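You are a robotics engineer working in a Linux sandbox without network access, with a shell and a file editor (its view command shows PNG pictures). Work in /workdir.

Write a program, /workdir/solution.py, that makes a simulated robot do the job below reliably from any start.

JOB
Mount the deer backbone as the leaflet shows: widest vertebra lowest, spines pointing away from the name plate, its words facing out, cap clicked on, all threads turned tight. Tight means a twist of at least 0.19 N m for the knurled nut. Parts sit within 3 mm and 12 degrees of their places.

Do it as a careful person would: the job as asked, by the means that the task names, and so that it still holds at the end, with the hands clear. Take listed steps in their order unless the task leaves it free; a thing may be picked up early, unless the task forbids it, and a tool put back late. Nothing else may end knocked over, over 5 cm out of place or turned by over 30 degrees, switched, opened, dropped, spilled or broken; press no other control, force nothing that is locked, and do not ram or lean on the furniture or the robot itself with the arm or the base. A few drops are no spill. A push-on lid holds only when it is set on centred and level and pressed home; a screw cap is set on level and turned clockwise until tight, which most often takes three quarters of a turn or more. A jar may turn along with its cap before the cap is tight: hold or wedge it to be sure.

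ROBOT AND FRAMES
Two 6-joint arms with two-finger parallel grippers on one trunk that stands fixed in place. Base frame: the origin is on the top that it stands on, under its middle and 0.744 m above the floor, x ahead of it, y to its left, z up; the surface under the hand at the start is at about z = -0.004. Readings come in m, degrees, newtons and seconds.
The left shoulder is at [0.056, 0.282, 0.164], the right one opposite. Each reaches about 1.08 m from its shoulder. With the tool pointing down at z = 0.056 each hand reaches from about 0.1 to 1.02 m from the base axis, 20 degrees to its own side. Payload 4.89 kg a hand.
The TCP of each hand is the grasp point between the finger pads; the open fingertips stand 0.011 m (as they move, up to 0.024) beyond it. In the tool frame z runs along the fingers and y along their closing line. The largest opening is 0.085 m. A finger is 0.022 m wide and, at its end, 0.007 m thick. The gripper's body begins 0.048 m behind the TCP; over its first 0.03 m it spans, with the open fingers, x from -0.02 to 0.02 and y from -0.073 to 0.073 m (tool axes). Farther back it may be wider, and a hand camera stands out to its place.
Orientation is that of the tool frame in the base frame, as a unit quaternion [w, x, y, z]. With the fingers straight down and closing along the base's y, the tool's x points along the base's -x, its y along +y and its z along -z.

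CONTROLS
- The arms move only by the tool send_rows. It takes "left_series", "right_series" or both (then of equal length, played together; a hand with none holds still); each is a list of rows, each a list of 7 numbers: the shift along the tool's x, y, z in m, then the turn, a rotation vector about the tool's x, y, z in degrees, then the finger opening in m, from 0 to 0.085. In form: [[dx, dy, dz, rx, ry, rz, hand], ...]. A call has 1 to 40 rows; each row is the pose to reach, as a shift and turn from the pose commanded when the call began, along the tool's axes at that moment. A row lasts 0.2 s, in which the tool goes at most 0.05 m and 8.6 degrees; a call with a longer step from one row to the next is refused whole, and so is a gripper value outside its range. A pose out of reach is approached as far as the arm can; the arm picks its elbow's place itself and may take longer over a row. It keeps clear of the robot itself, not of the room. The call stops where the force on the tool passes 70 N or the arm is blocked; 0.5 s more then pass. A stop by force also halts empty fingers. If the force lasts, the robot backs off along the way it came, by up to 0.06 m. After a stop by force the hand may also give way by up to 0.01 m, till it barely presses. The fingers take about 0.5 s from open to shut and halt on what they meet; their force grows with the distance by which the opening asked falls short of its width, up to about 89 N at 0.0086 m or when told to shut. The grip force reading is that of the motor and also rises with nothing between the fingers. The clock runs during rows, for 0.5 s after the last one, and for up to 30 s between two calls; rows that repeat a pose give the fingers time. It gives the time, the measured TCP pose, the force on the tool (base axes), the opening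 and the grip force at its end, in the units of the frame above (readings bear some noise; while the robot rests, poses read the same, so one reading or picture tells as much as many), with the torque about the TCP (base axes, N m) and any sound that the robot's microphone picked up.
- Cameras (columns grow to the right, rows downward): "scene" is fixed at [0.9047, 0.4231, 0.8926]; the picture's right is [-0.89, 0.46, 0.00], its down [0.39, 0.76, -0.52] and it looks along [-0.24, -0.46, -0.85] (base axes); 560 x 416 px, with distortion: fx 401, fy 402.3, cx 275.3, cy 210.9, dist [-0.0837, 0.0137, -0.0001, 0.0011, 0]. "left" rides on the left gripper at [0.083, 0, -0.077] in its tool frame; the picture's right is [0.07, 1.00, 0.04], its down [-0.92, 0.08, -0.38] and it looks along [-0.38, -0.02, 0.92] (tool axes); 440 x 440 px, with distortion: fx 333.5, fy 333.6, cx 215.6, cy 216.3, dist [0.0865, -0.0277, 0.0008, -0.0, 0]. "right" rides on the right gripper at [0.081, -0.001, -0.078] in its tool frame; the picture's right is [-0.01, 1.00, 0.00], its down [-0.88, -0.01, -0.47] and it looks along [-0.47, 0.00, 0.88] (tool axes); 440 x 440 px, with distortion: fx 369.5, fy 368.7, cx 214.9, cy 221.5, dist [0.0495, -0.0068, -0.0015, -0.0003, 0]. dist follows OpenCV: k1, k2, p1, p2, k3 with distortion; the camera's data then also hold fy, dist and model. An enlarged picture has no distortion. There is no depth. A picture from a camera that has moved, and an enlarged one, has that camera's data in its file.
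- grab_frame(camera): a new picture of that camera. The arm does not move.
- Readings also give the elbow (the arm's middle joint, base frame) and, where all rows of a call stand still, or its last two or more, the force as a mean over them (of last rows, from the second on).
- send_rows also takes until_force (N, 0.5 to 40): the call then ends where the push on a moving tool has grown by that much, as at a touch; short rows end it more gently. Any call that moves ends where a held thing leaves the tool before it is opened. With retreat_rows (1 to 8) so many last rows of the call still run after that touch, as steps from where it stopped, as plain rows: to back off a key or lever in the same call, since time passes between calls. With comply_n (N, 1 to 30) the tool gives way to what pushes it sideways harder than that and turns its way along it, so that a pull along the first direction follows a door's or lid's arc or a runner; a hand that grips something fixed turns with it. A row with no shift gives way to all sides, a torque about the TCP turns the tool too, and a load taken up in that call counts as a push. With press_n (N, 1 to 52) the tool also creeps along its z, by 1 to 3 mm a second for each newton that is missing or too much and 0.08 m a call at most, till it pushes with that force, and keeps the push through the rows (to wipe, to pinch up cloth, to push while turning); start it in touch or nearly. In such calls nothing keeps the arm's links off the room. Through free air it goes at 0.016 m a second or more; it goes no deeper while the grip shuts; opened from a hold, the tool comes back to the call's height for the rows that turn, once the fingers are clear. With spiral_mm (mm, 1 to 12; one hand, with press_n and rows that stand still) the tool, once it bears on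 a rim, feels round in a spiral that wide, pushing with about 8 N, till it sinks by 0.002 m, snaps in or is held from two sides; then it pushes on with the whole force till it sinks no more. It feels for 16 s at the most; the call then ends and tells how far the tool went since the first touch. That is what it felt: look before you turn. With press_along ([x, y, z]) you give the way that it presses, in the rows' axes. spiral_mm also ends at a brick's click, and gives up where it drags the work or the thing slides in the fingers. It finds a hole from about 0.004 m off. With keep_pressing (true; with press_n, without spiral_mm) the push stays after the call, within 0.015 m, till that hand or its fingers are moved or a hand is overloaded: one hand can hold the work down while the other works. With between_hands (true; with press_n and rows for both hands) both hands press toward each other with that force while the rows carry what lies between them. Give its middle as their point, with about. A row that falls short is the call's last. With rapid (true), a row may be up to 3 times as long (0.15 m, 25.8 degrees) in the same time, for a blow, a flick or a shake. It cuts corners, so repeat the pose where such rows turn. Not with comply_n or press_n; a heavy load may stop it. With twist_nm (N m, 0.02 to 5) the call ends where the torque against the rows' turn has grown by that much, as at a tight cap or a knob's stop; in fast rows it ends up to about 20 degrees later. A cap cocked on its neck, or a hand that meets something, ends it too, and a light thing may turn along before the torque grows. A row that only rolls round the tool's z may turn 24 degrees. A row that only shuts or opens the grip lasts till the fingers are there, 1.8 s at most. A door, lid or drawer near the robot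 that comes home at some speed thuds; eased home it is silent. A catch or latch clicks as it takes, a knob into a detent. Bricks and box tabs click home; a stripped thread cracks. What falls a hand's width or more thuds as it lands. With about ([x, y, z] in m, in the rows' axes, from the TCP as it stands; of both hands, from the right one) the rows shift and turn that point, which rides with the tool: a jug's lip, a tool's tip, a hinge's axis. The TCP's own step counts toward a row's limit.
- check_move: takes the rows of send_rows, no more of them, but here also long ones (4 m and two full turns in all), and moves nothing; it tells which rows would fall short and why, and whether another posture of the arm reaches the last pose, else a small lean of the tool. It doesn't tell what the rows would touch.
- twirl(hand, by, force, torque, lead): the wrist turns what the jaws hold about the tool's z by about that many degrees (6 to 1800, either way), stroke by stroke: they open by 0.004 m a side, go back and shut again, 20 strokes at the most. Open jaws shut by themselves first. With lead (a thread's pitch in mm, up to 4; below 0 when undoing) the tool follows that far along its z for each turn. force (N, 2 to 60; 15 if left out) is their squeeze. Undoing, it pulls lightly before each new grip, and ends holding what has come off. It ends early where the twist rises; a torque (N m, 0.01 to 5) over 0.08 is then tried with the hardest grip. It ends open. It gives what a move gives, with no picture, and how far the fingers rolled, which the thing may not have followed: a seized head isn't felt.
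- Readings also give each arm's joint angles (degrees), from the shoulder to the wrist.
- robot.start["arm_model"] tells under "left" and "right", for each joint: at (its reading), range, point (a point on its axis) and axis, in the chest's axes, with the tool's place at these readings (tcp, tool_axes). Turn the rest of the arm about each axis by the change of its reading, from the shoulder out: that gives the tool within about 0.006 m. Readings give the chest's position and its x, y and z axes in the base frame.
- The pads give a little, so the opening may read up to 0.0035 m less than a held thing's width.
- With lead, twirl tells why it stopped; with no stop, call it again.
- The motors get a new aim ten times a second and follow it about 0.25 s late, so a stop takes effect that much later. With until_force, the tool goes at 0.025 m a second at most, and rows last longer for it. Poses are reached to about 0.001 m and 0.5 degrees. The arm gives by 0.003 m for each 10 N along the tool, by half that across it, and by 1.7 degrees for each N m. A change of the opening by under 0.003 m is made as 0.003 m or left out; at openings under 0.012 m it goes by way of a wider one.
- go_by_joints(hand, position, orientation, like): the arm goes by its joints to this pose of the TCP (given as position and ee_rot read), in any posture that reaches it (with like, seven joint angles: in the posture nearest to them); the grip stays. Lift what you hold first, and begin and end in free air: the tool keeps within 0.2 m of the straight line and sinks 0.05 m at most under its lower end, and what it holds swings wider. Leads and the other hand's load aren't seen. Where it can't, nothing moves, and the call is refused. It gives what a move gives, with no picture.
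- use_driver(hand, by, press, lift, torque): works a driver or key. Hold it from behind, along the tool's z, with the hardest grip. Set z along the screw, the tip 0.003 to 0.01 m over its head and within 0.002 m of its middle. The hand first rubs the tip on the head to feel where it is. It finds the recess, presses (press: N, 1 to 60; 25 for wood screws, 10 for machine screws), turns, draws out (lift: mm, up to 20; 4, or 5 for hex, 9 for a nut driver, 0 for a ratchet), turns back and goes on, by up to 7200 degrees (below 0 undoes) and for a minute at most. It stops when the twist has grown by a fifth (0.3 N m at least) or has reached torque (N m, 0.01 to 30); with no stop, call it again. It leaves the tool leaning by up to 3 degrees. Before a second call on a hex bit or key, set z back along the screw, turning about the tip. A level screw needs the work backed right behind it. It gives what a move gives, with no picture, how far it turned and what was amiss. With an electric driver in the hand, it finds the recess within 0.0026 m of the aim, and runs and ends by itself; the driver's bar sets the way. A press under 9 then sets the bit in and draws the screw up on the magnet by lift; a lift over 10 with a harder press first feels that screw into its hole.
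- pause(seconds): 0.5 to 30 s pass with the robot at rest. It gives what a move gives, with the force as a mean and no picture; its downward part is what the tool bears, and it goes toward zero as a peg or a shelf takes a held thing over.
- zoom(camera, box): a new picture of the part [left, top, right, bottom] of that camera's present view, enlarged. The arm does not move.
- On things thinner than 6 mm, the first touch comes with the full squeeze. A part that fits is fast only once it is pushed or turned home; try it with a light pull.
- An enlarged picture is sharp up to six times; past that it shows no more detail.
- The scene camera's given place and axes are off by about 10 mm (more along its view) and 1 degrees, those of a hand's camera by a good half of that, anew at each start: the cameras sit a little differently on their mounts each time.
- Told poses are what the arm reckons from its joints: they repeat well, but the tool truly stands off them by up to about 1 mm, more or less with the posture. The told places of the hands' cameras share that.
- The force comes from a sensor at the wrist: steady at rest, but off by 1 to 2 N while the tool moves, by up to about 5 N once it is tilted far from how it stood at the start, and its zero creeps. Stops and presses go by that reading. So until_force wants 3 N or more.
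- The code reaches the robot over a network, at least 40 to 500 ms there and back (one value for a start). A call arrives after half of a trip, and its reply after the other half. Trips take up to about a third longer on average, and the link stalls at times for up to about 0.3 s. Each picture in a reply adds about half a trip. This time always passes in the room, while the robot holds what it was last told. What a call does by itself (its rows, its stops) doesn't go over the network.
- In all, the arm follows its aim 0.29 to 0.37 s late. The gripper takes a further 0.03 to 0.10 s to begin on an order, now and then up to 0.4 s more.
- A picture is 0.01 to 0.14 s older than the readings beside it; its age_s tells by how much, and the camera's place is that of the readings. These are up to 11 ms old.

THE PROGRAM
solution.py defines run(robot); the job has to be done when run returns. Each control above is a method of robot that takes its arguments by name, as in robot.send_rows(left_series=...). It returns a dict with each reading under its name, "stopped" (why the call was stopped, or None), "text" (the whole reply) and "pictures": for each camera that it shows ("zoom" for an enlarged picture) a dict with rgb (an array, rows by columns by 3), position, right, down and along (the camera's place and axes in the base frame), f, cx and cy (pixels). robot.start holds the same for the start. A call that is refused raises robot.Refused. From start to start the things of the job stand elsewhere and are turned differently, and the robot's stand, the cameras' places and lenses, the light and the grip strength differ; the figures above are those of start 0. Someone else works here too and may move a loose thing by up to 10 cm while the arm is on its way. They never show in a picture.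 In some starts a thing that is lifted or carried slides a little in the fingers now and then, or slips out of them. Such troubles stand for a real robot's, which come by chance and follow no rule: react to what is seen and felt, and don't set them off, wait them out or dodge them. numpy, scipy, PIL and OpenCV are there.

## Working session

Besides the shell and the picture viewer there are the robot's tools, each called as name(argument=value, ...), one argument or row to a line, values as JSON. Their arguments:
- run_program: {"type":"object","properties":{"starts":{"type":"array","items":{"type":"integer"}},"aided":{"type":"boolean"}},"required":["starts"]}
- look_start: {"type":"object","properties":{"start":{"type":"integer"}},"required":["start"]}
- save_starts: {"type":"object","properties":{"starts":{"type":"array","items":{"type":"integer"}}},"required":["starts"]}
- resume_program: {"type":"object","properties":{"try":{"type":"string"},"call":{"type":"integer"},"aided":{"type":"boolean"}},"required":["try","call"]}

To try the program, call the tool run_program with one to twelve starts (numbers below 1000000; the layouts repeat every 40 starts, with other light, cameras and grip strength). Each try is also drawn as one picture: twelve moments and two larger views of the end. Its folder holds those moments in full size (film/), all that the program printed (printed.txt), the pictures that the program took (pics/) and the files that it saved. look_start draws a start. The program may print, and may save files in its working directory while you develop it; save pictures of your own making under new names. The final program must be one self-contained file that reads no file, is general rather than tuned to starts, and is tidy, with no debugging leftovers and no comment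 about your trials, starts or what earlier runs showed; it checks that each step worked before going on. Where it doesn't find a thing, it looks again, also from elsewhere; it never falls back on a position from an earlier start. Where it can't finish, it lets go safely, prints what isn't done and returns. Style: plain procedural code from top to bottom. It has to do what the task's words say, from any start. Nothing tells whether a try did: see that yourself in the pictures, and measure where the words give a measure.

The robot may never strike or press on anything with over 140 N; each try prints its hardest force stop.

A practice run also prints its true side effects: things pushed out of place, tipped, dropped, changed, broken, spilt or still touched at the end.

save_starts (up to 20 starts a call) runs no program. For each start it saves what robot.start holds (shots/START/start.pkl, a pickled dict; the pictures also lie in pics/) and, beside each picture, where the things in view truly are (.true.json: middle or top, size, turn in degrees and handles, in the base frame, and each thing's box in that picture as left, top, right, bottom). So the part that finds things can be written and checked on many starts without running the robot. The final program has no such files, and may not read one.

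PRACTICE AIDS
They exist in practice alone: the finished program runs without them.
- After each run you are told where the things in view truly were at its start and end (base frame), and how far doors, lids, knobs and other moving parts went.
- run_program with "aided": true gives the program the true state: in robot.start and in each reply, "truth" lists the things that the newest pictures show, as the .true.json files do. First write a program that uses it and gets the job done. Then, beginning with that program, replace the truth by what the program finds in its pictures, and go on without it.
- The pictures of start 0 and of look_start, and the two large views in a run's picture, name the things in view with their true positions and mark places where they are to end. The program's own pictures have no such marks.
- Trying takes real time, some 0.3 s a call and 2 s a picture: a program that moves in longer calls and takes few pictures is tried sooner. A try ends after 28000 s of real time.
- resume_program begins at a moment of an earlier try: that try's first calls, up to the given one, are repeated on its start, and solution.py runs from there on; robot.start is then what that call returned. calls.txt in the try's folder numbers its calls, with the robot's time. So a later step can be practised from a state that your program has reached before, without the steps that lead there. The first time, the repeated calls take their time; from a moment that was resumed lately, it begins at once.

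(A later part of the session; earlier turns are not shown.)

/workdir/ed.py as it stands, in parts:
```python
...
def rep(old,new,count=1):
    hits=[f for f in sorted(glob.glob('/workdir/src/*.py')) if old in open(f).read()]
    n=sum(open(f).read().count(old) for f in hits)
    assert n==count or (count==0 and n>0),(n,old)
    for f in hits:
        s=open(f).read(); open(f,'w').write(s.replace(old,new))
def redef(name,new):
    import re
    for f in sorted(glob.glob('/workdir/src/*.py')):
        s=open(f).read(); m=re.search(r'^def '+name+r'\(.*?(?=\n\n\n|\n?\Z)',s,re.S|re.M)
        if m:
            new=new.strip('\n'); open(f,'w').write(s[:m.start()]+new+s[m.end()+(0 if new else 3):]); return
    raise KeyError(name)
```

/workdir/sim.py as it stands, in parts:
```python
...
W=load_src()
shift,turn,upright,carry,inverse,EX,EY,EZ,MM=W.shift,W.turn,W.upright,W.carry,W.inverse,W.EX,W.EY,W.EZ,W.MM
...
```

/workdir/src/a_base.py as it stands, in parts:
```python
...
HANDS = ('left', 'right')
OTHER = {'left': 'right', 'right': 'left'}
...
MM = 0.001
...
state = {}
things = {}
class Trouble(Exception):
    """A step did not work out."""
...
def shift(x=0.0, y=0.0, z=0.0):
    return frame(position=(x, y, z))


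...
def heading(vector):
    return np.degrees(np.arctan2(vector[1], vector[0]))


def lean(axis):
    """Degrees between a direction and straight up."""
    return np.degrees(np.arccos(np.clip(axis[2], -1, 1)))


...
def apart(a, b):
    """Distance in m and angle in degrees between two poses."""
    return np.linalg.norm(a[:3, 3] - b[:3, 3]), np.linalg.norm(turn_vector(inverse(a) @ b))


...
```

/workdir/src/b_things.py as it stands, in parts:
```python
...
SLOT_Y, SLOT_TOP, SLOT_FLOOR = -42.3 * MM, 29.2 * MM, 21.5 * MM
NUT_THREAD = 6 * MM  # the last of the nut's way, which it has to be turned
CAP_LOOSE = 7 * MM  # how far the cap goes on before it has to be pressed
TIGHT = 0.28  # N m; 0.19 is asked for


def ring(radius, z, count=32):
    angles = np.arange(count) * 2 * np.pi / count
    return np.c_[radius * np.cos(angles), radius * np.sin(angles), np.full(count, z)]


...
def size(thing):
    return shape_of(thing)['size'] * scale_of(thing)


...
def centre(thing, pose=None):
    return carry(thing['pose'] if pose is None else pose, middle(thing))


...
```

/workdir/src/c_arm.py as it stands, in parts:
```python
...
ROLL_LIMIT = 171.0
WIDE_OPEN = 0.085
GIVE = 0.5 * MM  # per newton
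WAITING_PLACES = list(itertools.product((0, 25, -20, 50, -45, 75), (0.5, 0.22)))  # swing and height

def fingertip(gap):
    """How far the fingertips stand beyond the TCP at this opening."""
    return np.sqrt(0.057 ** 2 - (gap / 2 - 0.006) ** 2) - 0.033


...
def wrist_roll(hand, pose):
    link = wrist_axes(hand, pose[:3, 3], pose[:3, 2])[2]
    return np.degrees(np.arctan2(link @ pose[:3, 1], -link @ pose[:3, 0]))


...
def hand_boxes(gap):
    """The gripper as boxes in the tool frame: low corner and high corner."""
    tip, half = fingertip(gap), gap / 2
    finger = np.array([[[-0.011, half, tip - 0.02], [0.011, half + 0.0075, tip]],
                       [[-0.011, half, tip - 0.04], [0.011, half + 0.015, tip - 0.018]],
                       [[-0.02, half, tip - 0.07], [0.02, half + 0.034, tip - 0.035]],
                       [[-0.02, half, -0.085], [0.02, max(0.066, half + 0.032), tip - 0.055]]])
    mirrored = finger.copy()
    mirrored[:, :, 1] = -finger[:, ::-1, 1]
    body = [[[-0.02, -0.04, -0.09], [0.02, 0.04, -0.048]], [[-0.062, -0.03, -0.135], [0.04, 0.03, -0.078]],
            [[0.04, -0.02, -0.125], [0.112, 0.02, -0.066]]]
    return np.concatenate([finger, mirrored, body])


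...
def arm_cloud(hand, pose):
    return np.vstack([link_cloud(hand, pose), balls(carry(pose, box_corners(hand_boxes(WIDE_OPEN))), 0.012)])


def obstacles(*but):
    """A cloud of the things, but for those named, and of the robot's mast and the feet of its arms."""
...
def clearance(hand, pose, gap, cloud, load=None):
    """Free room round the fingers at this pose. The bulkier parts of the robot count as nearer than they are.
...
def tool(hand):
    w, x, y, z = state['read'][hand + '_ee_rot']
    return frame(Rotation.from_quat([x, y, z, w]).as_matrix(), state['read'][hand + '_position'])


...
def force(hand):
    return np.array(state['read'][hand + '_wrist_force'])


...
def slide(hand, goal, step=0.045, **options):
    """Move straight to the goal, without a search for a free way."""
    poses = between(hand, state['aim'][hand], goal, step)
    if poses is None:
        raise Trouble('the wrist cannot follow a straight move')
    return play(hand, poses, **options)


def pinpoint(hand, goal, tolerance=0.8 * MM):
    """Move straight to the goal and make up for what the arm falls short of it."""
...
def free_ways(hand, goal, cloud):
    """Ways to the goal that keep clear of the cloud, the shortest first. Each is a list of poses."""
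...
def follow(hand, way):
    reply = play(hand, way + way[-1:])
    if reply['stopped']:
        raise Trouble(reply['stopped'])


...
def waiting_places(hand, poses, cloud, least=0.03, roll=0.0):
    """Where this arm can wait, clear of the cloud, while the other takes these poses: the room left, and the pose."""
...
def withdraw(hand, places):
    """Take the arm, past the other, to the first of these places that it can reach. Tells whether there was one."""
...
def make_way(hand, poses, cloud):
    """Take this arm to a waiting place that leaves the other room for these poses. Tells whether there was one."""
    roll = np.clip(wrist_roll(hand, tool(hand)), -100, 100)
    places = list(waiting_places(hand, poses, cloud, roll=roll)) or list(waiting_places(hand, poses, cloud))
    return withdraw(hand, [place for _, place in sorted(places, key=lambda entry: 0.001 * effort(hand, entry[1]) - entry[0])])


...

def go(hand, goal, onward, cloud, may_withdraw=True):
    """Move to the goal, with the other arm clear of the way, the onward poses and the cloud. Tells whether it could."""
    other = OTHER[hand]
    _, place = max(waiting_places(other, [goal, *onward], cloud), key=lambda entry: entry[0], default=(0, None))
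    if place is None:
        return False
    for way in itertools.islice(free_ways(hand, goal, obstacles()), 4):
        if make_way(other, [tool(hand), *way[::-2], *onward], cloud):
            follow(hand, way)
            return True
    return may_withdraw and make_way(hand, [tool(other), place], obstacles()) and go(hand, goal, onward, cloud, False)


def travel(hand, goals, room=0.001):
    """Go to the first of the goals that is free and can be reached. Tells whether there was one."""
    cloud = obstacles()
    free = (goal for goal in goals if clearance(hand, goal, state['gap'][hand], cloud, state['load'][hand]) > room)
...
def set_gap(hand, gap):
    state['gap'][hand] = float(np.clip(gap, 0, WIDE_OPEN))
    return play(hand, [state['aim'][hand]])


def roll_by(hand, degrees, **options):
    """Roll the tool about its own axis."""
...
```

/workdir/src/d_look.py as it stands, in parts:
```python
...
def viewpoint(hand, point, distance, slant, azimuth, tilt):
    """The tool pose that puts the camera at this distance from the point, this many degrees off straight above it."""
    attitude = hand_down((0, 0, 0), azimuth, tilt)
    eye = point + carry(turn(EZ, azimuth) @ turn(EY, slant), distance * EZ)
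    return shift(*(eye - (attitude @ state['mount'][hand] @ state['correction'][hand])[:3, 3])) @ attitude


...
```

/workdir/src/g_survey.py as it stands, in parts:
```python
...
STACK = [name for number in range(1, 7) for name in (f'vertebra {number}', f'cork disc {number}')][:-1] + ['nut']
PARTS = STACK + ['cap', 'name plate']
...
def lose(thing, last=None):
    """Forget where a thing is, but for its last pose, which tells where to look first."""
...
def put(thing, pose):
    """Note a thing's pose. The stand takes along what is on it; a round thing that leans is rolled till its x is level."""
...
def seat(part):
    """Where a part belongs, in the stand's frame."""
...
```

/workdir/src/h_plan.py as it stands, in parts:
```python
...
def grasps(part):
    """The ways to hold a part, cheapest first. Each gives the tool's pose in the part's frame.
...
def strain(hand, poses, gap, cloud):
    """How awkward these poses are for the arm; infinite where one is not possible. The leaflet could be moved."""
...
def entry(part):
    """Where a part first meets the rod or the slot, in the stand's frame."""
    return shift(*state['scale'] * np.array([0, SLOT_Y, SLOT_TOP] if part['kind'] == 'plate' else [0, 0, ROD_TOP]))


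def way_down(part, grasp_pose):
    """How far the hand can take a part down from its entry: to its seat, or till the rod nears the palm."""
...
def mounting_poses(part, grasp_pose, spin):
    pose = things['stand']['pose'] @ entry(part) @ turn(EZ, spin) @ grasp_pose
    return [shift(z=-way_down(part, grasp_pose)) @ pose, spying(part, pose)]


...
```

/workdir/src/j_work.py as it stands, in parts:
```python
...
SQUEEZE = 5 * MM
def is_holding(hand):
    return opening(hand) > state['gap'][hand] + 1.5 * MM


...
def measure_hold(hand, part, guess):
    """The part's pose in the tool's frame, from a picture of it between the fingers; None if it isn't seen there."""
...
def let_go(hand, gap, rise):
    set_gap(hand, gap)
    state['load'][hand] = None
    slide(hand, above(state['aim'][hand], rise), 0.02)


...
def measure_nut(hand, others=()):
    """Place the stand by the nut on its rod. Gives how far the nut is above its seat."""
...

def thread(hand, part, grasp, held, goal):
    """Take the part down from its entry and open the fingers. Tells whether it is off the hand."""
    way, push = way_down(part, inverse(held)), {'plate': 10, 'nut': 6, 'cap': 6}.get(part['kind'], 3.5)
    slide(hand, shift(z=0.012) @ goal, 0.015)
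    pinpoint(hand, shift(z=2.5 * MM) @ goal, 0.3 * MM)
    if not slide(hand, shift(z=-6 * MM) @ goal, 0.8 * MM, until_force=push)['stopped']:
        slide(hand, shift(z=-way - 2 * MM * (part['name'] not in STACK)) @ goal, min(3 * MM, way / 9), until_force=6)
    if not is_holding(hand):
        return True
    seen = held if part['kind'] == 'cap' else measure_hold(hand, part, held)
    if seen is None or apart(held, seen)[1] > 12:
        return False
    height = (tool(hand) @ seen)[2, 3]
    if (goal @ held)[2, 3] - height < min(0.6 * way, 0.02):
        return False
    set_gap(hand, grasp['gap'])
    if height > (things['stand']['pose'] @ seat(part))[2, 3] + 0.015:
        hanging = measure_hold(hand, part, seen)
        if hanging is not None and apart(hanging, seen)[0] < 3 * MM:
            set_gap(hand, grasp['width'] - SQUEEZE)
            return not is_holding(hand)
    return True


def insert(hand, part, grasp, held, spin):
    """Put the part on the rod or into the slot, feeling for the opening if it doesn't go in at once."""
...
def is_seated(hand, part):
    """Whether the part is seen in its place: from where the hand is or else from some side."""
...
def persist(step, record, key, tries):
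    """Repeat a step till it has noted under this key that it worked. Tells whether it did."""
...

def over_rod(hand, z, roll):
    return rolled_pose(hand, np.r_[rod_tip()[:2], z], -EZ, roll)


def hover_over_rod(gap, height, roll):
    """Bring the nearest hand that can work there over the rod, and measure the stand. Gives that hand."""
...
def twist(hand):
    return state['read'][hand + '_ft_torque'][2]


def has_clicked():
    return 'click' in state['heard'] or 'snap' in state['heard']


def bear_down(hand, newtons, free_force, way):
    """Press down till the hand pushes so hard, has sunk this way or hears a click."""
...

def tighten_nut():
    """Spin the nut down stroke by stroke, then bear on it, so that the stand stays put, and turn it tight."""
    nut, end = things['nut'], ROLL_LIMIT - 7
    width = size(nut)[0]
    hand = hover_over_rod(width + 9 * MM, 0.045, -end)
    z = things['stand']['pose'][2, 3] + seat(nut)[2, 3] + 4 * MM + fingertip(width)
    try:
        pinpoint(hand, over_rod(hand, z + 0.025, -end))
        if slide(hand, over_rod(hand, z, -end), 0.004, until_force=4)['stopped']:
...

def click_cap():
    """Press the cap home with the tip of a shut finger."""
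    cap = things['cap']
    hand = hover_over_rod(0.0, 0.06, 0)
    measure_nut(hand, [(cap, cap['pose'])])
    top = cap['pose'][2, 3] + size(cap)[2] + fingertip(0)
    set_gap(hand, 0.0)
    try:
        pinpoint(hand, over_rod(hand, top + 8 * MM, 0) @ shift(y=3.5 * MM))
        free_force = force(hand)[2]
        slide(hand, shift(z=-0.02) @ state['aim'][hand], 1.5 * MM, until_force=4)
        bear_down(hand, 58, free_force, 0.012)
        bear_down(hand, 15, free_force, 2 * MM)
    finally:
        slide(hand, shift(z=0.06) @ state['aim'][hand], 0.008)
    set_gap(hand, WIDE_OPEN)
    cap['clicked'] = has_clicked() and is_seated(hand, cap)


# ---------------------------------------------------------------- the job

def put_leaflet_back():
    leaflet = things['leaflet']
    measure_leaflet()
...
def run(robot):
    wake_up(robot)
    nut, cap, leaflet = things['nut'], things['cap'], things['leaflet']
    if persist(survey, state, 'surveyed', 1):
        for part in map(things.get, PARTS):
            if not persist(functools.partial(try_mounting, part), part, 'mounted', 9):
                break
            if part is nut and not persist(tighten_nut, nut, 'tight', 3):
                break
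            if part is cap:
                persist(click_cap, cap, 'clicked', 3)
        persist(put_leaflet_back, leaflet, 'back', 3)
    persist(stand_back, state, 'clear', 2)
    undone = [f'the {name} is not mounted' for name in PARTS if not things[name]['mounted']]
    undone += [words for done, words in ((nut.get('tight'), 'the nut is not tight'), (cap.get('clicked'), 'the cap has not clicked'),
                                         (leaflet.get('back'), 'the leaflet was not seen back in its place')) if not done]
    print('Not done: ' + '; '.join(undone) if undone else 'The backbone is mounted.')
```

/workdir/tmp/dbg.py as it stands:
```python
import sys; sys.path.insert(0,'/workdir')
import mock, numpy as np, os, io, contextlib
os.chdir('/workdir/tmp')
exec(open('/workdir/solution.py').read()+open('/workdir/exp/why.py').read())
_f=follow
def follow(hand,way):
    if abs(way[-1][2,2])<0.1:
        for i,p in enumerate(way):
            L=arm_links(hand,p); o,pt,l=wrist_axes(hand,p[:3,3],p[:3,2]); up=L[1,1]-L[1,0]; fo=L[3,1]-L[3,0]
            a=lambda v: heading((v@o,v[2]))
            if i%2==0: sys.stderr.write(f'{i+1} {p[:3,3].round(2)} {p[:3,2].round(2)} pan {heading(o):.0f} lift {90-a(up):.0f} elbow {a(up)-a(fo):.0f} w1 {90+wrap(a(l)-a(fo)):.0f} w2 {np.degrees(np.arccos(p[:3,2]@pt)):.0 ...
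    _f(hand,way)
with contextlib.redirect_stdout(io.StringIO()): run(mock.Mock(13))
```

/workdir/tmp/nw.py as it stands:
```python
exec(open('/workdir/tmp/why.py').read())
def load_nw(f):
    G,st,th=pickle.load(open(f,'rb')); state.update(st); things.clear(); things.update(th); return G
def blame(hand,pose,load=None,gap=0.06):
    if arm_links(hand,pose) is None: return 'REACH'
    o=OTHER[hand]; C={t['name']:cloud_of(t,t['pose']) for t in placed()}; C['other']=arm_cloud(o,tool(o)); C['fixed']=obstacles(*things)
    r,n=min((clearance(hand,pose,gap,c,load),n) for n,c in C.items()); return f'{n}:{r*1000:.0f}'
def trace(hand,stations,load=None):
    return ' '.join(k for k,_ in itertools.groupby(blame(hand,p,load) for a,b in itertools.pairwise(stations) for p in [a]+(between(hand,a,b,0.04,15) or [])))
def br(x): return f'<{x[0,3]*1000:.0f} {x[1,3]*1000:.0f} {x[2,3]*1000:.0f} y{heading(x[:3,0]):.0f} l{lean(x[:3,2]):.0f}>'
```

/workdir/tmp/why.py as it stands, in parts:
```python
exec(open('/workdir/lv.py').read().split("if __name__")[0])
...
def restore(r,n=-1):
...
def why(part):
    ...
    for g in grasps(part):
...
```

```bash
cd /workdir; export OMP_NUM_THREADS=1; cat sim.py | head -150; cat mx.sh; ./mx.sh $(seq 100 156) | cut -c1-200
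```

```text
"""Offline stand-in: renders the nominal shapes, with crude grasping. Catches logic errors only."""
import sys,glob,time,pickle,os,types
import numpy as np, cv2
import mock
from scipy.spatial import ConvexHull
def load_src(extra=()):
    m=types.ModuleType('sol')
    for f in sorted(glob.glob('/workdir/src/*.py'))+list(extra): exec(compile(open(f).read(),f,'exec'),m.__dict__)
    return m
W=load_src()
shift,turn,upright,carry,inverse,EX,EY,EZ,MM=W.shift,W.turn,W.upright,W.carry,W.inverse,W.EX,W.EY,W.EZ,W.MM
KIND={'slate':'stand','loin ':'bone','cork ':'disc','name ':'plate','knurl':'nut','acorn':'cap'}
COL=dict(stand=(70,72,85),bone=(215,205,175),disc=(160,110,70),nut=(170,140,50),cap=(35,35,38),plate=(150,110,40),holder=(120,80,50),pedestal=(90,70,50),leaflet=(250,250,245),board=(60,95,80))
HULLS={}
def hulls(t):
    key=(t['kind'],t['rank'] if t['kind']=='bone' else None)
    if key not in HULLS:
        s,m=W.KINDS[t['kind']][0](*([t['rank']] if t['kind']=='bone' else []))
        HULLS[key]=([ConvexHull(x*MM) for x in s],m)
    return HULLS[key]
class Sim(mock.Mock):
    def __init__(self,s,seed=0,events=()):
        super().__init__(s); self.rng=rng=np.random.default_rng(s+100*seed); T=self.truth; self.events=list(events)
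        st=[t for t in T if 'slate' in t['name']][0]; W.state.update(scale=st['size'][2]/0.2513,board_z=st['foot_top_z'][0]); z=W.state['board_z']
        self.w=w=[]
        for t in T:
            k=KIND.get(t['name'][:5])
            if not k: continue
            th=dict(kind=k,name=k,rank=int(round((126.3-1000*t['size'][0]/W.state['scale'])/14.6)),on=False); c=np.array(t['centre'])
            if k=='stand': th['pose']=upright([c[0],c[1],z],t['yaw'])
            elif k=='cap': th['pose']=upright(c,t['yaw'])@turn(EX,-90)@shift(*-W.middle(th))
            else: th['pose']=upright(c,t['yaw'])@shift(*-W.middle(th))
            w.append(th)
            if k=='disc': w.append(dict(kind='pedestal',pose=th['pose'].copy()))
            if k=='plate': w.append(dict(kind='holder',pose=upright([c[0],c[1],z],t['yaw'])))
        b=[t for t in T if 'board' in t['name']]; l=[t for t in T if 'leaflet' in t['name']]
        if l: L=upright([*l[0]['centre'][:2],z-0.009],l[0]['yaw'])@shift(y=-0.0965)
        if b: B=upright([*b[0]['centre'][:2],z],b[0]['yaw'])
        if not b and not l:
            P=np.array([t['pose'][:2,3] for t in w],np.float32); (x,y),(a,c),yaw=cv2.minAreaRect(P); yaw=(yaw if a>c else yaw+90)%180; B=upright([x,y,z],yaw)
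        if not l: L=B@shift(-0.02,0.205,-0.009)
        elif not b: B=L@shift(0.03,-0.2,0.009)
        if s==0: L=upright([0.224,-0.165,z-0.009],105)@shift(y=-0.0965)
        if os.path.exists(f'/workdir/tmp/bl{s}.pkl'):
            B,L=pickle.load(open(f'/workdir/tmp/bl{s}.pkl','rb')); B[2,3]=z; L[2,3]=z-0.009
        w+=[dict(kind='board',pose=B),dict(kind='leaflet',pose=L)]
        self.by={t['kind']:t for t in w}; self.home=L.copy()
        self.err={h:shift(*rng.normal(0,0.004,3))@turn(rng.normal(0,0.45,3),1) for h in self.T}
        self.held={h:None for h in self.T}; self.stack=30.5*MM*W.state['scale']; self.turned=0; self.clicked=False; self.heard=None; self.F={h:0 for h in self.T}; self.Q={h:0 for h in self.T}
        self.log=[]
    def reply(self,stopped=None):
        r=super().reply(); r['stopped']=stopped
        for h in self.T: r[h+'_wrist_force']=[0,0,self.F[h]]; r[h+'_ft_torque']=[0,0,self.Q[h]]
        if self.heard: r['heard']=self.heard; self.heard=None
        return r
    def send_rows(self,left_series=None,right_series=None,**kw):
        h='left' if left_series else 'right'; rows=left_series or right_series; g0=self.gap[h]; T0=self.T[h].copy(); stopped=None; k=W.state['scale']
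        super().send_rows(left_series,right_series); g=self.gap[h]; T=self.T[h]; stand=self.by['stand']['pose']
        if 'until_force' in kw: self.t+=max(0,np.linalg.norm(T[:3,3]-T0[:3,3])/0.025-0.2*len(rows))
        self.log.append((h,[T0@shift(*r[:3])@turn(r[3:6],1) for r in rows],g,self.held[h] and self.held[h][0]))
        if self.held[h] is None and g<g0-0.002:
            for t in self.w:
                if t['kind'] in ('stand','board','holder','pedestal'): continue
                p=carry(inverse(T)@t['pose'],np.vstack([W.shape_of(t)['cloud'],*W.shape_of(t)['solids']])*W.scale_of(t)); m=(abs(p[:,0])<(0.02 if t['kind']=='leaflet' else 0.011))&(p[:,2]<W.fingertip(g))&(p[:,2]>-0.015)&(abs(p[:,1])<g0/2)
                if m.any() and np.ptp(p[m,1])+0.001>g:
                    t['pose']=T@shift(y=-(p[m,1].max()+p[m,1].min())/2)@inverse(T)@t['pose'] if not t.get('on') else t['pose']
                    self.held[h]=(t,inverse(T)@t['pose'],np.ptp(p[m,1])); break
        self.F[h]=0; self.Q[h]=0
        if self.held[h]:
            t,rel,wd=self.held[h]
            if t.get('on') and t['kind']=='nut':
                if g<wd:
                    d=rows[-1][5]; room=2900-self.turned
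                    if 'twist_nm' in kw and d>room+12: self.T[h]=T0@turn(EZ,room+12); d=room+12; stopped='twist'
                    self.turned+=d; self.Q[h]=0.008*max(0,self.turned-2900); t['pose']=stand@shift(z=self.stack+0.006*max(0,1-self.turned/2900))
                    self.F[h]=max(0,(t['pose'][2,3]-(T@rel)[2,3])*8000) if self.turned>=2900 else 0
            elif not t.get('on'): t['pose']=T@rel
            if g<wd+0.001:
                self.gap[h]=max(g,wd-0.002)
                if not t.get('on') and t['kind']!='leaflet':
                    low=W.cloud_of(t,t['pose'])[:,2].min()-W.state['board_z']; loc=inverse(stand)@t['pose']
                    if t['kind']=='plate' and np.hypot(loc[0,3],loc[1,3]-W.SLOT_Y*k)<0.002: low=loc[2,3]-W.SLOT_FLOOR*k
                    if t['kind']=='cap' and np.hypot(*loc[:2,3])<0.002: low=loc[2,3]-(W.ROD_TOP-0.007)*k
                    if 'until_force' in kw and low<0: self.T[h]=shift(z=-low)@T; t['pose']=self.T[h]@rel; stopped='touch'
                    for e in list(self.events):
                        if e[0]=='slip' and e[1]==t['kind'] and t['pose'][2,3]>0.1:
                            self.events.remove(e); self.release(t); self.held[h]=None; self.gap[h]=g; stopped='the thing left the tool'
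            else: self.held[h]=None; self.release(t)
        else:
            cap=self.by['cap']
            if cap['on'] and g<0.003 and np.linalg.norm(T[:2,3]-cap['pose'][:2,3])<0.01:
                pen=cap['pose'][2,3]+W.size(cap)[2]-(T[2,3]-W.fingertip(0))
                if 'until_force' in kw and pen>0.001: self.T[h]=shift(z=pen-0.001)@T; pen=0.001; stopped='touch'
                self.F[h]=max(0,pen*5000)
                if self.F[h]>30 and not self.clicked: self.clicked=True; self.heard='snap'
            for e in list(self.events):
                t=self.by[e[1]]
                if e[0]=='move' and np.linalg.norm(T[:3,3]-t['pose'][:3,3])<0.1:
                    self.events.remove(e); t['pose']=shift(*e[2])@t['pose']
        return self.reply(stopped)
    def release(self,t):
        if t.get('on'): return
        stand=self.by['stand']['pose']; loc=inverse(stand)@t['pose']; k=W.state['scale']
        if t['kind']=='leaflet': t['pose']=upright([*t['pose'][:2,3],self.home[2,3]],W.heading(t['pose'][:3,0])); print('  SIM leaflet at',np.round(W.apart(t['pose'],self.home),3))
        elif t['kind']=='plate' and np.hypot(loc[0,3],loc[1,3]-W.SLOT_Y*k)<0.004 or np.hypot(*loc[:2,3])<0.004:
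            os.environ.get('OR') or print('  SIM mounted',t['kind'],t['rank'] if t['kind']=='bone' else '',(loc[:3,3]*1000).round(1),W.turn_vector(loc).round(1),'t',round(self.t)); t['on']=True
            if t['kind'] in ('bone','disc'): t['pose']=stand@shift(z=self.stack); self.stack+=W.size(t)[2]
            if t['kind']=='nut': t['pose']=stand@shift(z=self.stack+0.006)
        else:
            low=W.cloud_of(t,t['pose'])[:,2].min()-W.state['board_z']; t['pose']=shift(z=-low)@t['pose']; print('  SIM released',t['kind'],'from',round(low,4))
    def zoom(self,camera,box=None):
        self.pics+=1; self.t+=0.4; p=dict(self.start['pictures'][camera]); n=p['rgb'].shape[0]
        if box is None: box=[0,0,n,n]; key=camera
        else: key='zoom'
        if min(box)<0 or max(box)>n: raise self.Refused(f'box {box}')
        m=n/(box[2]-box[0]); C=self.T[camera]@self.mount[camera]
        p.update(right=C[:3,0],down=C[:3,1],along=C[:3,2],position=C[:3,3],f=p['f']*m,cx=(p['cx']+.5-box[0])*m-.5,cy=(p['cy']+.5-box[1])*m-.5)
        im=self.render(C@self.err[camera],2*p['f'],2*p['cx']+.5,2*p['cy']+.5,2*n)
        im=cv2.GaussianBlur(cv2.resize(im,(n,n),interpolation=cv2.INTER_AREA),(0,0),0.8)
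        p['rgb']=np.clip(im+self.rng.normal(0,2,im.shape),0,255).astype(np.uint8)
        return dict(pictures={key:p},stopped=None)
    def render(self,C,f,cx,cy,n):
        im=np.empty((n,n,3),np.float32); im[:]=(150,110,50); Z=np.full((n,n),9,np.float32); B=inverse(C); light=B[:3,:3]@W.unit(np.array([0.4,0.3,1]))
        u=((np.arange(n)-cx)/f).astype(np.float32); v=((np.arange(n)-cy)/f).astype(np.float32)
        def paint(polys,planes,cols):
            clipped=[]
            for P in polys:
                if P[:,2].min()<0.02:
                    Q=[]
                    for a,b in zip(P,np.roll(P,-1,0)):
                        if a[2]>=0.02: Q.append(a)
                        if (a[2]>=0.02)!=(b[2]>=0.02): Q.append(a+(b-a)*(0.02-a[2])/(b[2]-a[2]))
                    P=np.array(Q).reshape(-1,3)
                clipped.append(P[:,:2]/P[:,2:]*f+[cx,cy])
            if not clipped: return
            A=np.vstack(clipped)
            if not len(A): return
            x0,y0=np.clip(A.min(0),0,n).astype(int); x1,y1=np.clip(A.max(0)+2,0,n).astype(int)
            if x1<=x0 or y1<=y0: return
            I=np.zeros((y1-y0,x1-x0),np.int32)
            for i,P in enumerate(clipped):
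                if len(P): cv2.fillConvexPoly(I,np.round((P-[x0,y0])*16).astype(np.int32),i+1,cv2.LINE_8,4)
            r,c=np.nonzero(I); e=planes[I[r,c]-1]; i=I[r,c]-1; r+=y0; c+=x0
            z=-e[:,3]/np.minimum(e[:,0]*u[c]+e[:,1]*v[r]+e[:,2],-1e-6); ok=z<Z[r,c]
            Z[r[ok],c[ok]]=z[ok]; im[r[ok],c[ok]]=cols[i[ok]]
        for t in self.w:
            M=B@t['pose']; k=W.scale_of(t); H,marks=hulls(t); c=carry(M,W.middle(t)); R=np.linalg.norm(W.size(t))/2
            if c[2]>R and (np.abs(c[:2]/c[2]*f+[cx,cy]-n/2)>n/2+1.5*f*R/(c[2]-R)).any(): continue
            for j,h in enumerate(H):
                N=h.equations[:,:3]@M[:3,:3].T; d=h.equations[:,3]*k-N@M[:3,3]; fr=d>1e-5; P=carry(M,h.points*k)
#!/bin/bash
for s in "$@"; do [ -f tmp/out$s.txt ] && { t=$(grep -v "SIM\|is mounted\|Not done\|^t \|START\|MIX" tmp/out$s.txt | uniq -c | sed 's/Trouble: //; s/  */ /g' | tr '\n' '|' | cut -c1-230); grep -q START tmp/out$s.txt || t="$t UNFINISHED"; [ -n "$t" ] && echo $s $(grep MIX tmp/out$s.txt) $(grep -o " on [0-9]*" tmp/out$s.txt) "$t"; }; done
100 MIX 14 15 2 stand [271. 15.] -32 on 12  9 no hand can take the cap where it lies|
102 MIX 8 3 10 stand [340. -44.] -157 on 14  3 there is no free way to the leaflet|
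113  UNFINISHED
116 MIX 4 3 9 stand [363. 138.] -177 on 13  8 no hand can take the name plate where it lies|
120 MIX 6 16 4 stand [335. -77.] -152 on 13  7 no hand can take the name plate where it lies|
123 MIX 0 12 11 stand [537. -47.] 63 on 12  9 no hand can take the cap where it lies|
125 MIX 8 16 1 stand [443. 1.] 36 on 14  3 there is no free way to the leaflet|
139 MIX 8 7 14 stand [489. -40.] -18 on 14  3 there is no free way to the leaflet|
148 MIX 1 12 8 stand [281. 65.] 139 on 12  9 no hand can take the cap where it lies|
156  UNFINISHED
```

```bash
cd /workdir; export OMP_NUM_THREADS=1; sed -n 150,260p sim.py | cut -c1-260; grep TROUBLE tmp/s113/log.txt | uniq -f2 -c | head; cat > tmp/t5.py <<'E'
exec(open('/workdir/tmp/nw.py').read())
import glob
for s in sys.argv[1:]:
    f=sorted(glob.glob(f'/workdir/tmp/s{s}/noway*.pkl'))[-1]; load_nw(f)
    part=[things[n] for n in PARTS if not things[n]['mounted']][0]; S=things['stand']['pose']
    print(s,part['name'],br(part['pose']),'axis',heading(part['pose'][:3,2]).round(),'stand',br(S),'rel',(carry(inverse(S),centre(part))*1000).round(),'leaflet',br(things['leaflet']['pose']))
    why(part)
    cloud=obstacles(part['name'],'leaflet')
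    print('  endings',collections.Counter((h,round(lean(-g['pose'][:3,2]))) for g in grasps(part) if g['final'] and g['cost']<1.3+1.2*(part['kind']=='plate') for h in HANDS if min(strain(h,mounting_poses(part,g['pose'],sp),g['gap'],cloud) for sp in range(0,360 if part['kind']=='cap' else 1,20))<99))
E
python tmp/t5.py 100 123 148 116 120 113
```

```text
                N=h.equations[:,:3]@M[:3,:3].T; d=h.equations[:,3]*k-N@M[:3,3]; fr=d>1e-5; P=carry(M,h.points*k)
                col=np.array((170,130,50) if t['kind']=='stand' and j else COL[t['kind']])
                paint(P[h.simplices[fr]],np.c_[N,d][fr],col*(0.5+0.5*np.clip(N[fr]@light,0,1))[:,None])
            for j,(loop,nor,dep) in enumerate(marks+([(np.array([[-a,-1.5,z0],[a,-1.5,z0],[a,-1.5,z1],[-a,-1.5,z1]]),-EY,0.01) for a,z0,z1 in ((11.4,21,26),(18,12.2,16.6))] if t['kind']=='plate' else [])):
                N=M[:3,:3]@nor; P=carry(M,loop*MM*k); d=-N@(P[0]+N*(dep*k+0.1+0.1*(dep>0))*MM)
                col=np.array(COL[t['kind']])*(0.25 if dep else 1.4 if t['kind'] in ('plate','cap') else 0.65)
                if d>0: paint([P],np.array([[*N,d]]),col[None])
        return im
def mixed(n,events=()):
    rng=np.random.default_rng(n); K=list(range(17))+[18,19]; a,b,c=rng.choice(K,3)
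    B,C=Sim(b),Sim(c); m=Sim(a,events=events); F=m.by['board']['pose']; z=W.state['board_z']
    w=[m.by['board'],m.by['leaflet']]; W.things['board']=w[0]
    def moved(src,kinds):
        out=[]
        for t in src.w:
            if t['kind'] in kinds: out.append(dict(t,pose=F@inverse(src.by['board']['pose'])@t['pose']))
        return out
    def cl(t): c=W.cloud_of(t,t['pose']); return c[c[:,2]<z+0.04]
    feet=np.vstack([W.balls(np.array([0.056,y,0])+W.rectangle(0.13,0.13,0),0.022) for y in(-.282,.282)])
    def free(t,g): return W.cloud_distance(cl(t),np.vstack([cl(o) for o in w[1:]]+[feet]))>g
    w+=moved(B,('disc','pedestal','plate','holder'))
    st=m.by['stand']
    while True:
        st['pose']=F@upright([rng.uniform(-.03,.21),rng.uniform(-.04,.115),0],rng.uniform(0,360))
        if free(st,0.012): break
    w.append(st)
    for t in moved(B,('cap',))+moved(C,('nut','bone')):
        p0=t['pose'].copy(); c0=W.centre(t)
        for k in range(999):
            t['pose']=shift(*rng.normal(0,0.002*k,2))@shift(*c0)@turn(EZ,rng.uniform(0,360))@shift(*-c0)@p0
            P=W.cloud_of(t,t['pose'])[:,:3]; t['pose']=shift(z=W.ground(W.centre(t))-P[:,2].min())@t['pose']
            if free(t,0.015) and not 0<W.beyond_board(W.centre(t))<0.015 and W.beyond_board(W.centre(t))<(0.04 if t['kind']!='bone' else 0): break
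        w.append(t)
    m.w=w; m.by={t['kind']:t for t in w}; print('  MIX',a,b,c,'stand',(st['pose'][:2,3]*1000).round(),round(W.heading((inverse(F)@st['pose'])[:3,0]))); return m
def oracle(S,m):
    m.render=lambda C,f,cx,cy,n: np.zeros((8,8,3),np.float32)
    S.develop=lambda v: dict(v,open=np.ones(v['rgb'].shape[:2],bool))
    parts=[t for t in m.w if t['kind'] not in ('board','leaflet','pedestal')]
    def fit(thing,guess,views,doubt,reach=0,others=(),calibrate=(),scale_doubt=0):
        if calibrate: S.state['scale']=W.state['scale']
        F=views[0]['tool'] if S.DBG['stack'][-1]=='measure_hold' else np.eye(4)
        t=min((t for t in m.w if t['kind']==thing['kind']),key=lambda t:np.linalg.norm(t['pose'][:3,3]-(F@guess)[:3,3]))
        p=inverse(F)@t['pose']
        if thing['kind'] in S.ROUND: p=W.frame(guess[:3,:3],p[:3,3])
        return (p,np.full(len(views),0.8)) if W.apart(p,guess)[0]<0.02 else (guess,np.full(len(views),0.1))
    S.fit=fit; S.matches=lambda th,g,*a:[(0.5,g[0])]
    S.find_board=S.refit_board=lambda *a: m.by['board']['pose'].copy(); S.find_leaflet=lambda *a: m.by['leaflet']['pose'].copy()
    S.unexplained=lambda v,but:[t['pose'][:3,3] for t in S.placed(*but)]
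    S.spots=lambda v,known:np.array([p for p in (S.project(v,W.centre(t)*[1,1,0]) for t in parts if all(np.linalg.norm(t['pose'][:3,3]-k)>0.001 for k in known)) if (p>20).all() and (p<420).all()]).reshape(-1,2)
    S.recognise=lambda kinds,v,px,reach=0.03:[(0.8,dict(kind=t['kind'],rank=t.get('rank',0)),t['pose'].copy()) for t in parts if t['kind'] in kinds and not t.get('on') and np.linalg.norm((S.on_level(v,px,S.state['board_z'])-W.centre(t))[:2])<reach+0.01]
if __name__=='__main__':
    os.chdir('/workdir/tmp')
    ev=eval(os.environ.get('EV','()'))
    for s in map(int,sys.argv[1:]):
        S=load_src(['/workdir/exp/dbg.py']); m=(Sim if s<100 else mixed)(s,events=ev); t=time.time(); del m.start['truth']
        if os.environ.get('OR'): oracle(S,m)
        os.makedirs(f'/workdir/tmp/s{s}',exist_ok=True); os.chdir(f'/workdir/tmp/s{s}'); os.system('rm -f noway*')
        try: S.run(m)
        finally: print('START',s,'sim time',round(m.t),'calls',m.n,'pics',m.pics,'cpu',round(time.time()-t,1),'on',sum(bool(t.get('on')) for t in m.w),'leaflet',np.round(W.apart(m.by['leaflet']['pose'],m.home),3))
      1   734.3 c482       TROUBLE the leaflet is not where it was
      1   734.3 c482     TROUBLE the leaflet is not where it was
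      1   734.3 c482   TROUBLE the leaflet is not where it was
      1   734.3 c482     TROUBLE the hand cannot get over the name plate
      1   734.3 c482   TROUBLE the hand cannot get over the name plate
      1   734.3 c482     TROUBLE the hand cannot get over the name plate
      1   734.3 c482   TROUBLE the hand cannot get over the name plate
      1   734.3 c482     TROUBLE the hand cannot get over the name plate
      1   734.3 c482   TROUBLE the hand cannot get over the name plate
      1   734.3 c482     TROUBLE the hand cannot get over the name plate
100 cap <164 289 6 y171 l90> axis 81.0 stand <271 15 -1 y98 l0> rel [295.  65.   7.] leaflet <222 -167 -10 y130 l0>
[(('left', False, 'floor'), 60), (('left', False, 'lean'), 1320), (('left', False, 'reach'), 100), (('left', True, 'floor'), 44), (('left', True, 'lean'), 990), (('left', True, 'reach'), 46), (('right', False, 'floor'), 60), (('right', False, 'lean'), 1320), (('right', False, 'reach'), 10), (('right', False, 'room'), 90), (('right', True, 'floor'), 44), (('right', True, 'lean'), 990), (('right', True, 'reach'), 2), (('right', True, 'room'), 44)]
  endings Counter({('left', 70): 24, ('right', 70): 24, ('left', 55): 12, ('right', 55): 12})
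123 cap <417 337 3 y-112 l90> axis 158.0 stand <537 -47 5 y167 l0> rel [ 214. -347.   -2.] leaflet <336 -135 -4 y105 l0>
[(('left', False, 'floor'), 160), (('left', False, 'lean'), 1320), (('left', True, 'floor'), 90), (('left', True, 'lean'), 990), (('right', False, 'floor'), 160), (('right', False, 'lean'), 1320), (('right', True, 'floor'), 90), (('right', True, 'lean'), 990)]
  endings Counter({('left', 90): 60, ('right', 90): 60, ('left', 70): 24, ('right', 70): 24, ('left', 55): 12, ('right', 55): 12})
148 cap <169 326 -3 y-173 l90> axis 97.0 stand <281 65 -1 y-97 l0> rel [-253. -146.   -2.] leaflet <255 -175 -10 y124 l0>
[(('left', False, 'floor'), 112), (('left', False, 'lean'), 1320), (('left', False, 'reach'), 48), (('left', True, 'floor'), 60), (('left', True, 'lean'), 990), (('left', True, 'reach'), 30), (('right', False, 'floor'), 112), (('right', False, 'lean'), 1320), (('right', False, 'room'), 48), (('right', True, 'floor'), 60), (('right', True, 'lean'), 990), (('right', True, 'reach'), 6), (('right', True, 'room'), 24)]
  endings Counter({('left', 70): 24, ('right', 70): 24, ('right', 90): 18, ('left', 55): 12, ('right', 55): 12})
116 name plate <568 80 0 y-101 l0> axis 0.0 stand <363 138 0 y-84 l0> rel [ 78. 198.  16.] leaflet <299 -3 -9 y93 l0>
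[(('left', False, 'ok'), 60), (('left', False, 'reach'), 74), (('left', False, 'room'), 126), (('left', True, 'room'), 100), (('right', False, 'ok'), 160), (('right', False, 'room'), 100), (('right', True, 'ok'), 42), (('right', True, 'room'), 58)]
  endings Counter({('left', 32): 12, ('right', 32): 12, ('left', 25): 11, ('right', 25): 11, ('left', 40): 5, ('right', 40): 5, ('left', 18): 1, ('right', 18): 1, ('left', 55): 1})
120 name plate <188 73 9 y-90 l0> axis 51.0 stand <335 -77 9 y-23 l0> rel [-194.   82.   16.] leaflet <228 -172 0 y134 l0>
[(('left', False, 'ok'), 260), (('left', True, 'ok'), 52), (('left', True, 'room'), 48), (('right', False, 'ok'), 100), (('right', False, 'room'), 160), (('right', True, 'ok'), 40), (('right', True, 'room'), 60)]
  endings Counter({('right', 25): 11, ('right', 18): 1})
113 name plate <630 1 1 y-108 l0> axis 0.0 stand <429 -98 1 y-116 l0> rel [-177.  137.   15.] leaflet <349 276 -8 y75 l0>
[(('left', False, 'ok'), 80), (('left', False, 'reach'), 180), (('left', True, 'ok'), 77), (('left', True, 'reach'), 20), (('left', True, 'room'), 3), (('right', False, 'ok'), 233), (('right', False, 'room'), 27), (('right', True, 'ok'), 16), (('right', True, 'room'), 84)]
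  endings Counter({('left', 32): 12, ('right', 32): 12, ('left', 25): 11, ('right', 25): 11, ('left', 40): 5, ('right', 40): 5, ('right', 55): 1})
```

```bash
cd /workdir; ps aux | grep -c "[s]im.py"; rm -rf old/src6; cp -r src old/src6; cat ed.py; python - <<'E'
from ed import *
redef('thread', '''def thread(hand, part, grasp, held, goal):
    """Take the part down from its entry and open the fingers. Tells whether it is off the hand."""
    kind, way = part['kind'], way_down(part, inverse(held))
    slide(hand, shift(z=0.012) @ goal, 0.015)
    pinpoint(hand, shift(z=2.5 * MM) @ goal, 0.3 * MM)
    if not slide(hand, shift(z=-6 * MM) @ goal, 0.8 * MM, until_force={'plate': 10, 'nut': 6, 'cap': 6}.get(kind, 3.5))['stopped']:
        slide(hand, shift(z=-way - 2 * MM * (part['name'] not in STACK)) @ goal, min(3 * MM, way / 9), until_force=6)
        if kind in ('bone', 'disc'):
            pass_shoulder(hand, goal, way)
    if not is_holding(hand):
        return True
    seen = held if kind == 'cap' else measure_hold(hand, part, held)
    if seen is None or apart(held, seen)[1] > 12:
        return False
    depth = (goal @ held - tool(hand) @ seen)[2, 3]
    if depth < (0.02 if kind == 'bone' else 0.6 * way):
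        return False
    set_gap(hand, grasp['gap'])
    if kind == 'bone' and depth < PAST_SHOULDER:
        hanging = measure_hold(hand, part, seen)
        if hanging is not None and apart(hanging, seen)[0] < 5 * MM:
            set_gap(hand, grasp['width'] - SQUEEZE)
            return not is_holding(hand)
    return True
''')
rep('''def thread(hand, part''','''def pass_shoulder(hand, goal, way):
    """While the load is caught where the rod's round tip widens to its square, back off and try a little to the side."""
    for x, y, _ in ring(0.8 * MM, 0, 7)[[0, 3, 6, 2, 5, 1, 4]]:
        depth = goal[2, 3] - tool(hand)[2, 3]
        if depth > PAST_SHOULDER or not is_holding(hand):
            break
        slide(hand, shift(x, y, 2 * MM - depth) @ goal)
        slide(hand, shift(x, y, -way) @ goal, 2 * MM, until_force=6)


def thread(hand, part''')
rep('''NUT_THREAD = 6''','''PAST_SHOULDER = 35 * MM  # this far down the rod, a part is on its square
NUT_THREAD = 6''')
rep('''TIGHT = 0.28  # N m; 0.19 is asked for
''','')
redef('tighten_nut','''def tighten_nut(wanted, share):
    """Spin the nut down, then turn it to the twist wanted while bearing on it, so that the stand stays put.

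    The pads have to carry both the push and the twist, so the push is a share of what the grip gives.
    """
    nut, end = things['nut'], ROLL_LIMIT - 7
    width = size(nut)[0]
    hand = hover_over_rod(width + 9 * MM, 0.045, -end)
    z = things['stand']['pose'][2, 3] + seat(nut)[2, 3] + 6 * MM + fingertip(width)
    try:
        pinpoint(hand, over_rod(hand, z + 0.025, -end))
        if slide(hand, over_rod(hand, z, -end), 0.004, until_force=4)['stopped']:
            raise Trouble('the fingers met something on their way to the nut')
        spin_nut(hand, over_rod(hand, z, -end), 2 * end, width)
        free_force, free_twist = force(hand)[2], twist(hand)
        set_gap(hand, 0.0)
        level = state['aim'][hand][2, 3]
        bear_down(hand, share * min(state['read'][hand + '_grip_force'], 55), free_force, 1.5 * MM)
        twists = [0.0, 0.0]
        while len(twists) < 18 and sorted(twists)[-2] < wanted and tool(hand)[2, 3] > z - 4 * MM:
            roll_by(hand, 6 if twists[-1] < wanted else 2)
            twists.append(twist(hand) - free_twist)
        roll_by(hand, -1)
        slide(hand, shift(z=level - state['aim'][hand][2, 3]) @ state['aim'][hand], 0.003)
    finally:
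        let_go(hand, width + 0.02, 0.045)
    nut['tight'] = sorted(twists)[-2] >= wanted and abs(measure_nut(hand)) < 2.5 * MM
    state['heard'] = ''
    lose(things['stand'])
''')
rep('''def tighten_nut(''','''def spin_nut(hand, start, stroke, width):
    """Turn the nut down, stroke by stroke from this pose, till it meets the stack."""
    for _ in range(16):
        pinpoint(hand, start)
        set_gap(hand, width - 4 * MM)
        if not is_holding(hand):
            raise Trouble('the nut is not between the fingers')
        seated = roll_by(hand, stroke, twist_nm=0.1)['stopped']
        set_gap(hand, width + 9 * MM)
        roll_by(hand, wrist_roll(hand, start) - wrist_roll(hand, tool(hand)))
        if seated:
            break


def tighten_nut(''')
rep('''            if part is nut and not persist(tighten_nut, nut, 'tight', 3):
''','''            if part is nut and not any(persist(functools.partial(tighten_nut, *way), nut, 'tight', 1) for way in TIGHTENINGS):
''')
rep('''def over_rod(hand''','''# For each try at the nut: the twist to reach, in N m (0.19 is asked for), and the push as a share of the grip.
TIGHTENINGS = ((0.27, 0.33), (0.25, 0.5), (0.23, 0.22), (0.21, 0.33), (0.2, 0.15))


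def over_rod(hand''')
E
grep -n "twist_nm" runs/018_start11/log.txt | cut -c1-170 | sed 's/  */ /g'
```

```text
0
import glob
def rep(old,new,count=1):
    hits=[f for f in sorted(glob.glob('/workdir/src/*.py')) if old in open(f).read()]
    n=sum(open(f).read().count(old) for f in hits)
    assert n==count or (count==0 and n>0),(n,old)
    for f in hits:
        s=open(f).read(); open(f,'w').write(s.replace(old,new))
def redef(name,new):
    import re
    for f in sorted(glob.glob('/workdir/src/*.py')):
        s=open(f).read(); m=re.search(r'^def '+name+r'\(.*?(?=\n\n\n|\n?\Z)',s,re.S|re.M)
        if m:
            new=new.strip('\n'); open(f,'w').write(s[:m.start()]+new+s[m.end()+(0 if new else 3):]); return
    raise KeyError(name)
982: 974.8 c451 . l 16 {'twist_nm': 0.1} <547.2 -46.0 242.1 y-16.1 l179.9> g22.1/26.0 G 17.0 F [0.3, 0.6, -0.2] Q -0.01 
987: 988.9 c456 . l 16 {'twist_nm': 0.1} <546.8 -46.8 241.9 y-16.2 l179.9> g22.1/26.0 G 17.0 F [0.3, 0.2, -0.8] Q -0.02 
992: 1002.7 c461 . l 16 {'twist_nm': 0.1} <547.3 -46.5 242.6 y-16.4 l179.9> g22.1/26.0 G 17.7 F [-0.6, -0.2, -0.1] Q -0.02 
997: 1018.0 c466 . l 16 {'twist_nm': 0.1} <547.6 -46.2 241.7 y-16.3 l179.8> g22.1/26.0 G 16.8 F [0.5, -0.3, -2.6] Q -0.02 
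1002: 1032.1 c471 . l 16 {'twist_nm': 0.1} <546.8 -46.1 241.9 y-16.0 l179.9> g22.1/26.0 G 17.6 F [-0.1, 0.5, -3.1] Q -0.02 
1007: 1044.8 c476 . l 16 {'twist_nm': 0.1} <547.0 -46.2 241.8 y9.5 l179.8> g22.1/25.2 G 16.2 F [-0.3, -0.2, 0.1] Q -0.14 stopped in row 14 (left hand): the torque grew
1094: 1172.1 c551 . l 16 {'twist_nm': 0.1} <548.2 -45.1 242.5 y-49.0 l179.7> g22.1/25.6 G 16.5 F [-0.9, 0.0, -0.6] Q -0.09 stopped in row 2 (left hand): the torque gre
```

```bash
cd /workdir; python - <<'E'
from ed import *
rep("set_gap(hand, width - 4 * MM)","set_gap(hand, width - SQUEEZE)")
redef('click_cap','''def click_cap():
    """Press the cap home with the palm, the open fingers on either side of the top vertebra.

    The microphone may miss the click, but no push fit withstands the whole push.
    """
    cap = things['cap']
    hand = hover_over_rod(WIDE_OPEN, 0.06, 0)
    measure_nut(hand, [(cap, cap['pose'])])
    z, cloud = cap['pose'][2, 3] + size(cap)[2] - PALM, obstacles('cap', 'nut', 'stand')
    goal = max((over_rod(hand, z, roll) for roll in range(-120, 121, 15)), key=lambda pose: clearance(hand, pose, WIDE_OPEN, cloud))
    pinpoint(hand, shift(z=0.085) @ goal)
    free_force = force(hand)[2]
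    try:
        if slide(hand, shift(z=8 * MM) @ goal, 0.005, until_force=4)['stopped']:
            raise Trouble('the hand met something on its way to the cap')
        slide(hand, shift(z=-12 * MM) @ goal, 1.5 * MM, until_force=4)
        bear_down(hand, 55, free_force, 8 * MM)
        bear_down(hand, 15, free_force, 2 * MM)
        pressed = has_clicked() or force(hand)[2] - free_force > 52
    finally:
        slide(hand, shift(z=0.1) @ goal, 0.008)
    cap['clicked'] = pressed and is_seated(hand, cap)
''')
rep("WIDE_OPEN = 0.085\n","WIDE_OPEN = 0.085\nPALM = 0.048  # behind the TCP\n")
rep("[0.02, 0.04, -0.048]]","[0.02, 0.04, -PALM]]")
redef('go','''def go(hand, goal, onward, cloud, may_withdraw=True):
    """Move to the goal, with the other arm clear of the way, the onward poses and the cloud. Tells whether it could."""
    other = OTHER[hand]
    _, place = max(waiting_places(other, [goal, *onward], cloud), key=lambda entry: entry[0], default=(0, None))
    if place is None:
        return False
    for way in itertools.islice(free_ways(hand, goal, obstacles()), 4):
        if make_way(other, [tool(hand), *way[::-2], *onward], cloud):
            follow(hand, way)
            return True
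    way = next(free_ways(hand, goal, np.vstack([obstacles(), arm_cloud(other, place)])), None)
    if way and withdraw(other, [place]):
        follow(hand, way)
        return True
    return may_withdraw and make_way(hand, [tool(other), place], obstacles()) and go(hand, goal, onward, cloud, False)
''')
s=open('sim.py').read()
s=s.replace("if cap['on'] and g<0.003 and np.linalg.norm","if cap['on'] and np.linalg.norm").replace("-(T[2,3]-W.fingertip(0))","-(T[2,3]-(W.fingertip(0) if g<0.003 else -0.048))")
open('sim.py','w').write(s)
E
cat > tmp/t6.py <<'E'
exec(open('/workdir/tmp/nw.py').read())
import time
hand,goal,onward,cloud,*_=load_nw(sys.argv[1]); o=OTHER[hand]
_, place = max(waiting_places(o, [goal, *onward], cloud), key=lambda entry: entry[0], default=(0, None))
C=np.vstack([obstacles(), arm_cloud(o, place)])
for st in [tool(hand), viewpoint(hand,centre(things['cap']),0.23,0,160,22), viewpoint(hand,centre(things['cap']),0.23,0,-160,22)]:
    state['aim'][hand]=st; t=time.time()
    w=next(free_ways(hand,goal,C),None); print(br(st),w and len(w),time.time()-t)
E
export OMP_NUM_THREADS=1; for n in 513 530; do python tmp/t6.py runs/018_start8/noway$n.pkl; done; grep -n "grip_force" mock.py | cut -c1-200
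```

```text
<178 -113 384 y155 l180> None 0.4965693950653076
<278 196 146 y160 l158> None 0.7045612335205078
<279 225 146 y-160 l158> None 0.5395677089691162
<356 -562 387 y97 l180> None 1.140113353729248
<278 197 146 y160 l158> None 0.6888208389282227
<279 225 146 y-160 l158> None 0.5244138240814209
21:            r.update({h+'_position': list(self.T[h][:3,3].round(4)), h+'_ee_rot': [q[3],*q[:3]], h+'_wrist_force':[0,0,0], h+'_ft_torque':[0,0,0], h+'_finger_gap': self.gap[h], h+'_grip_force':0})
```

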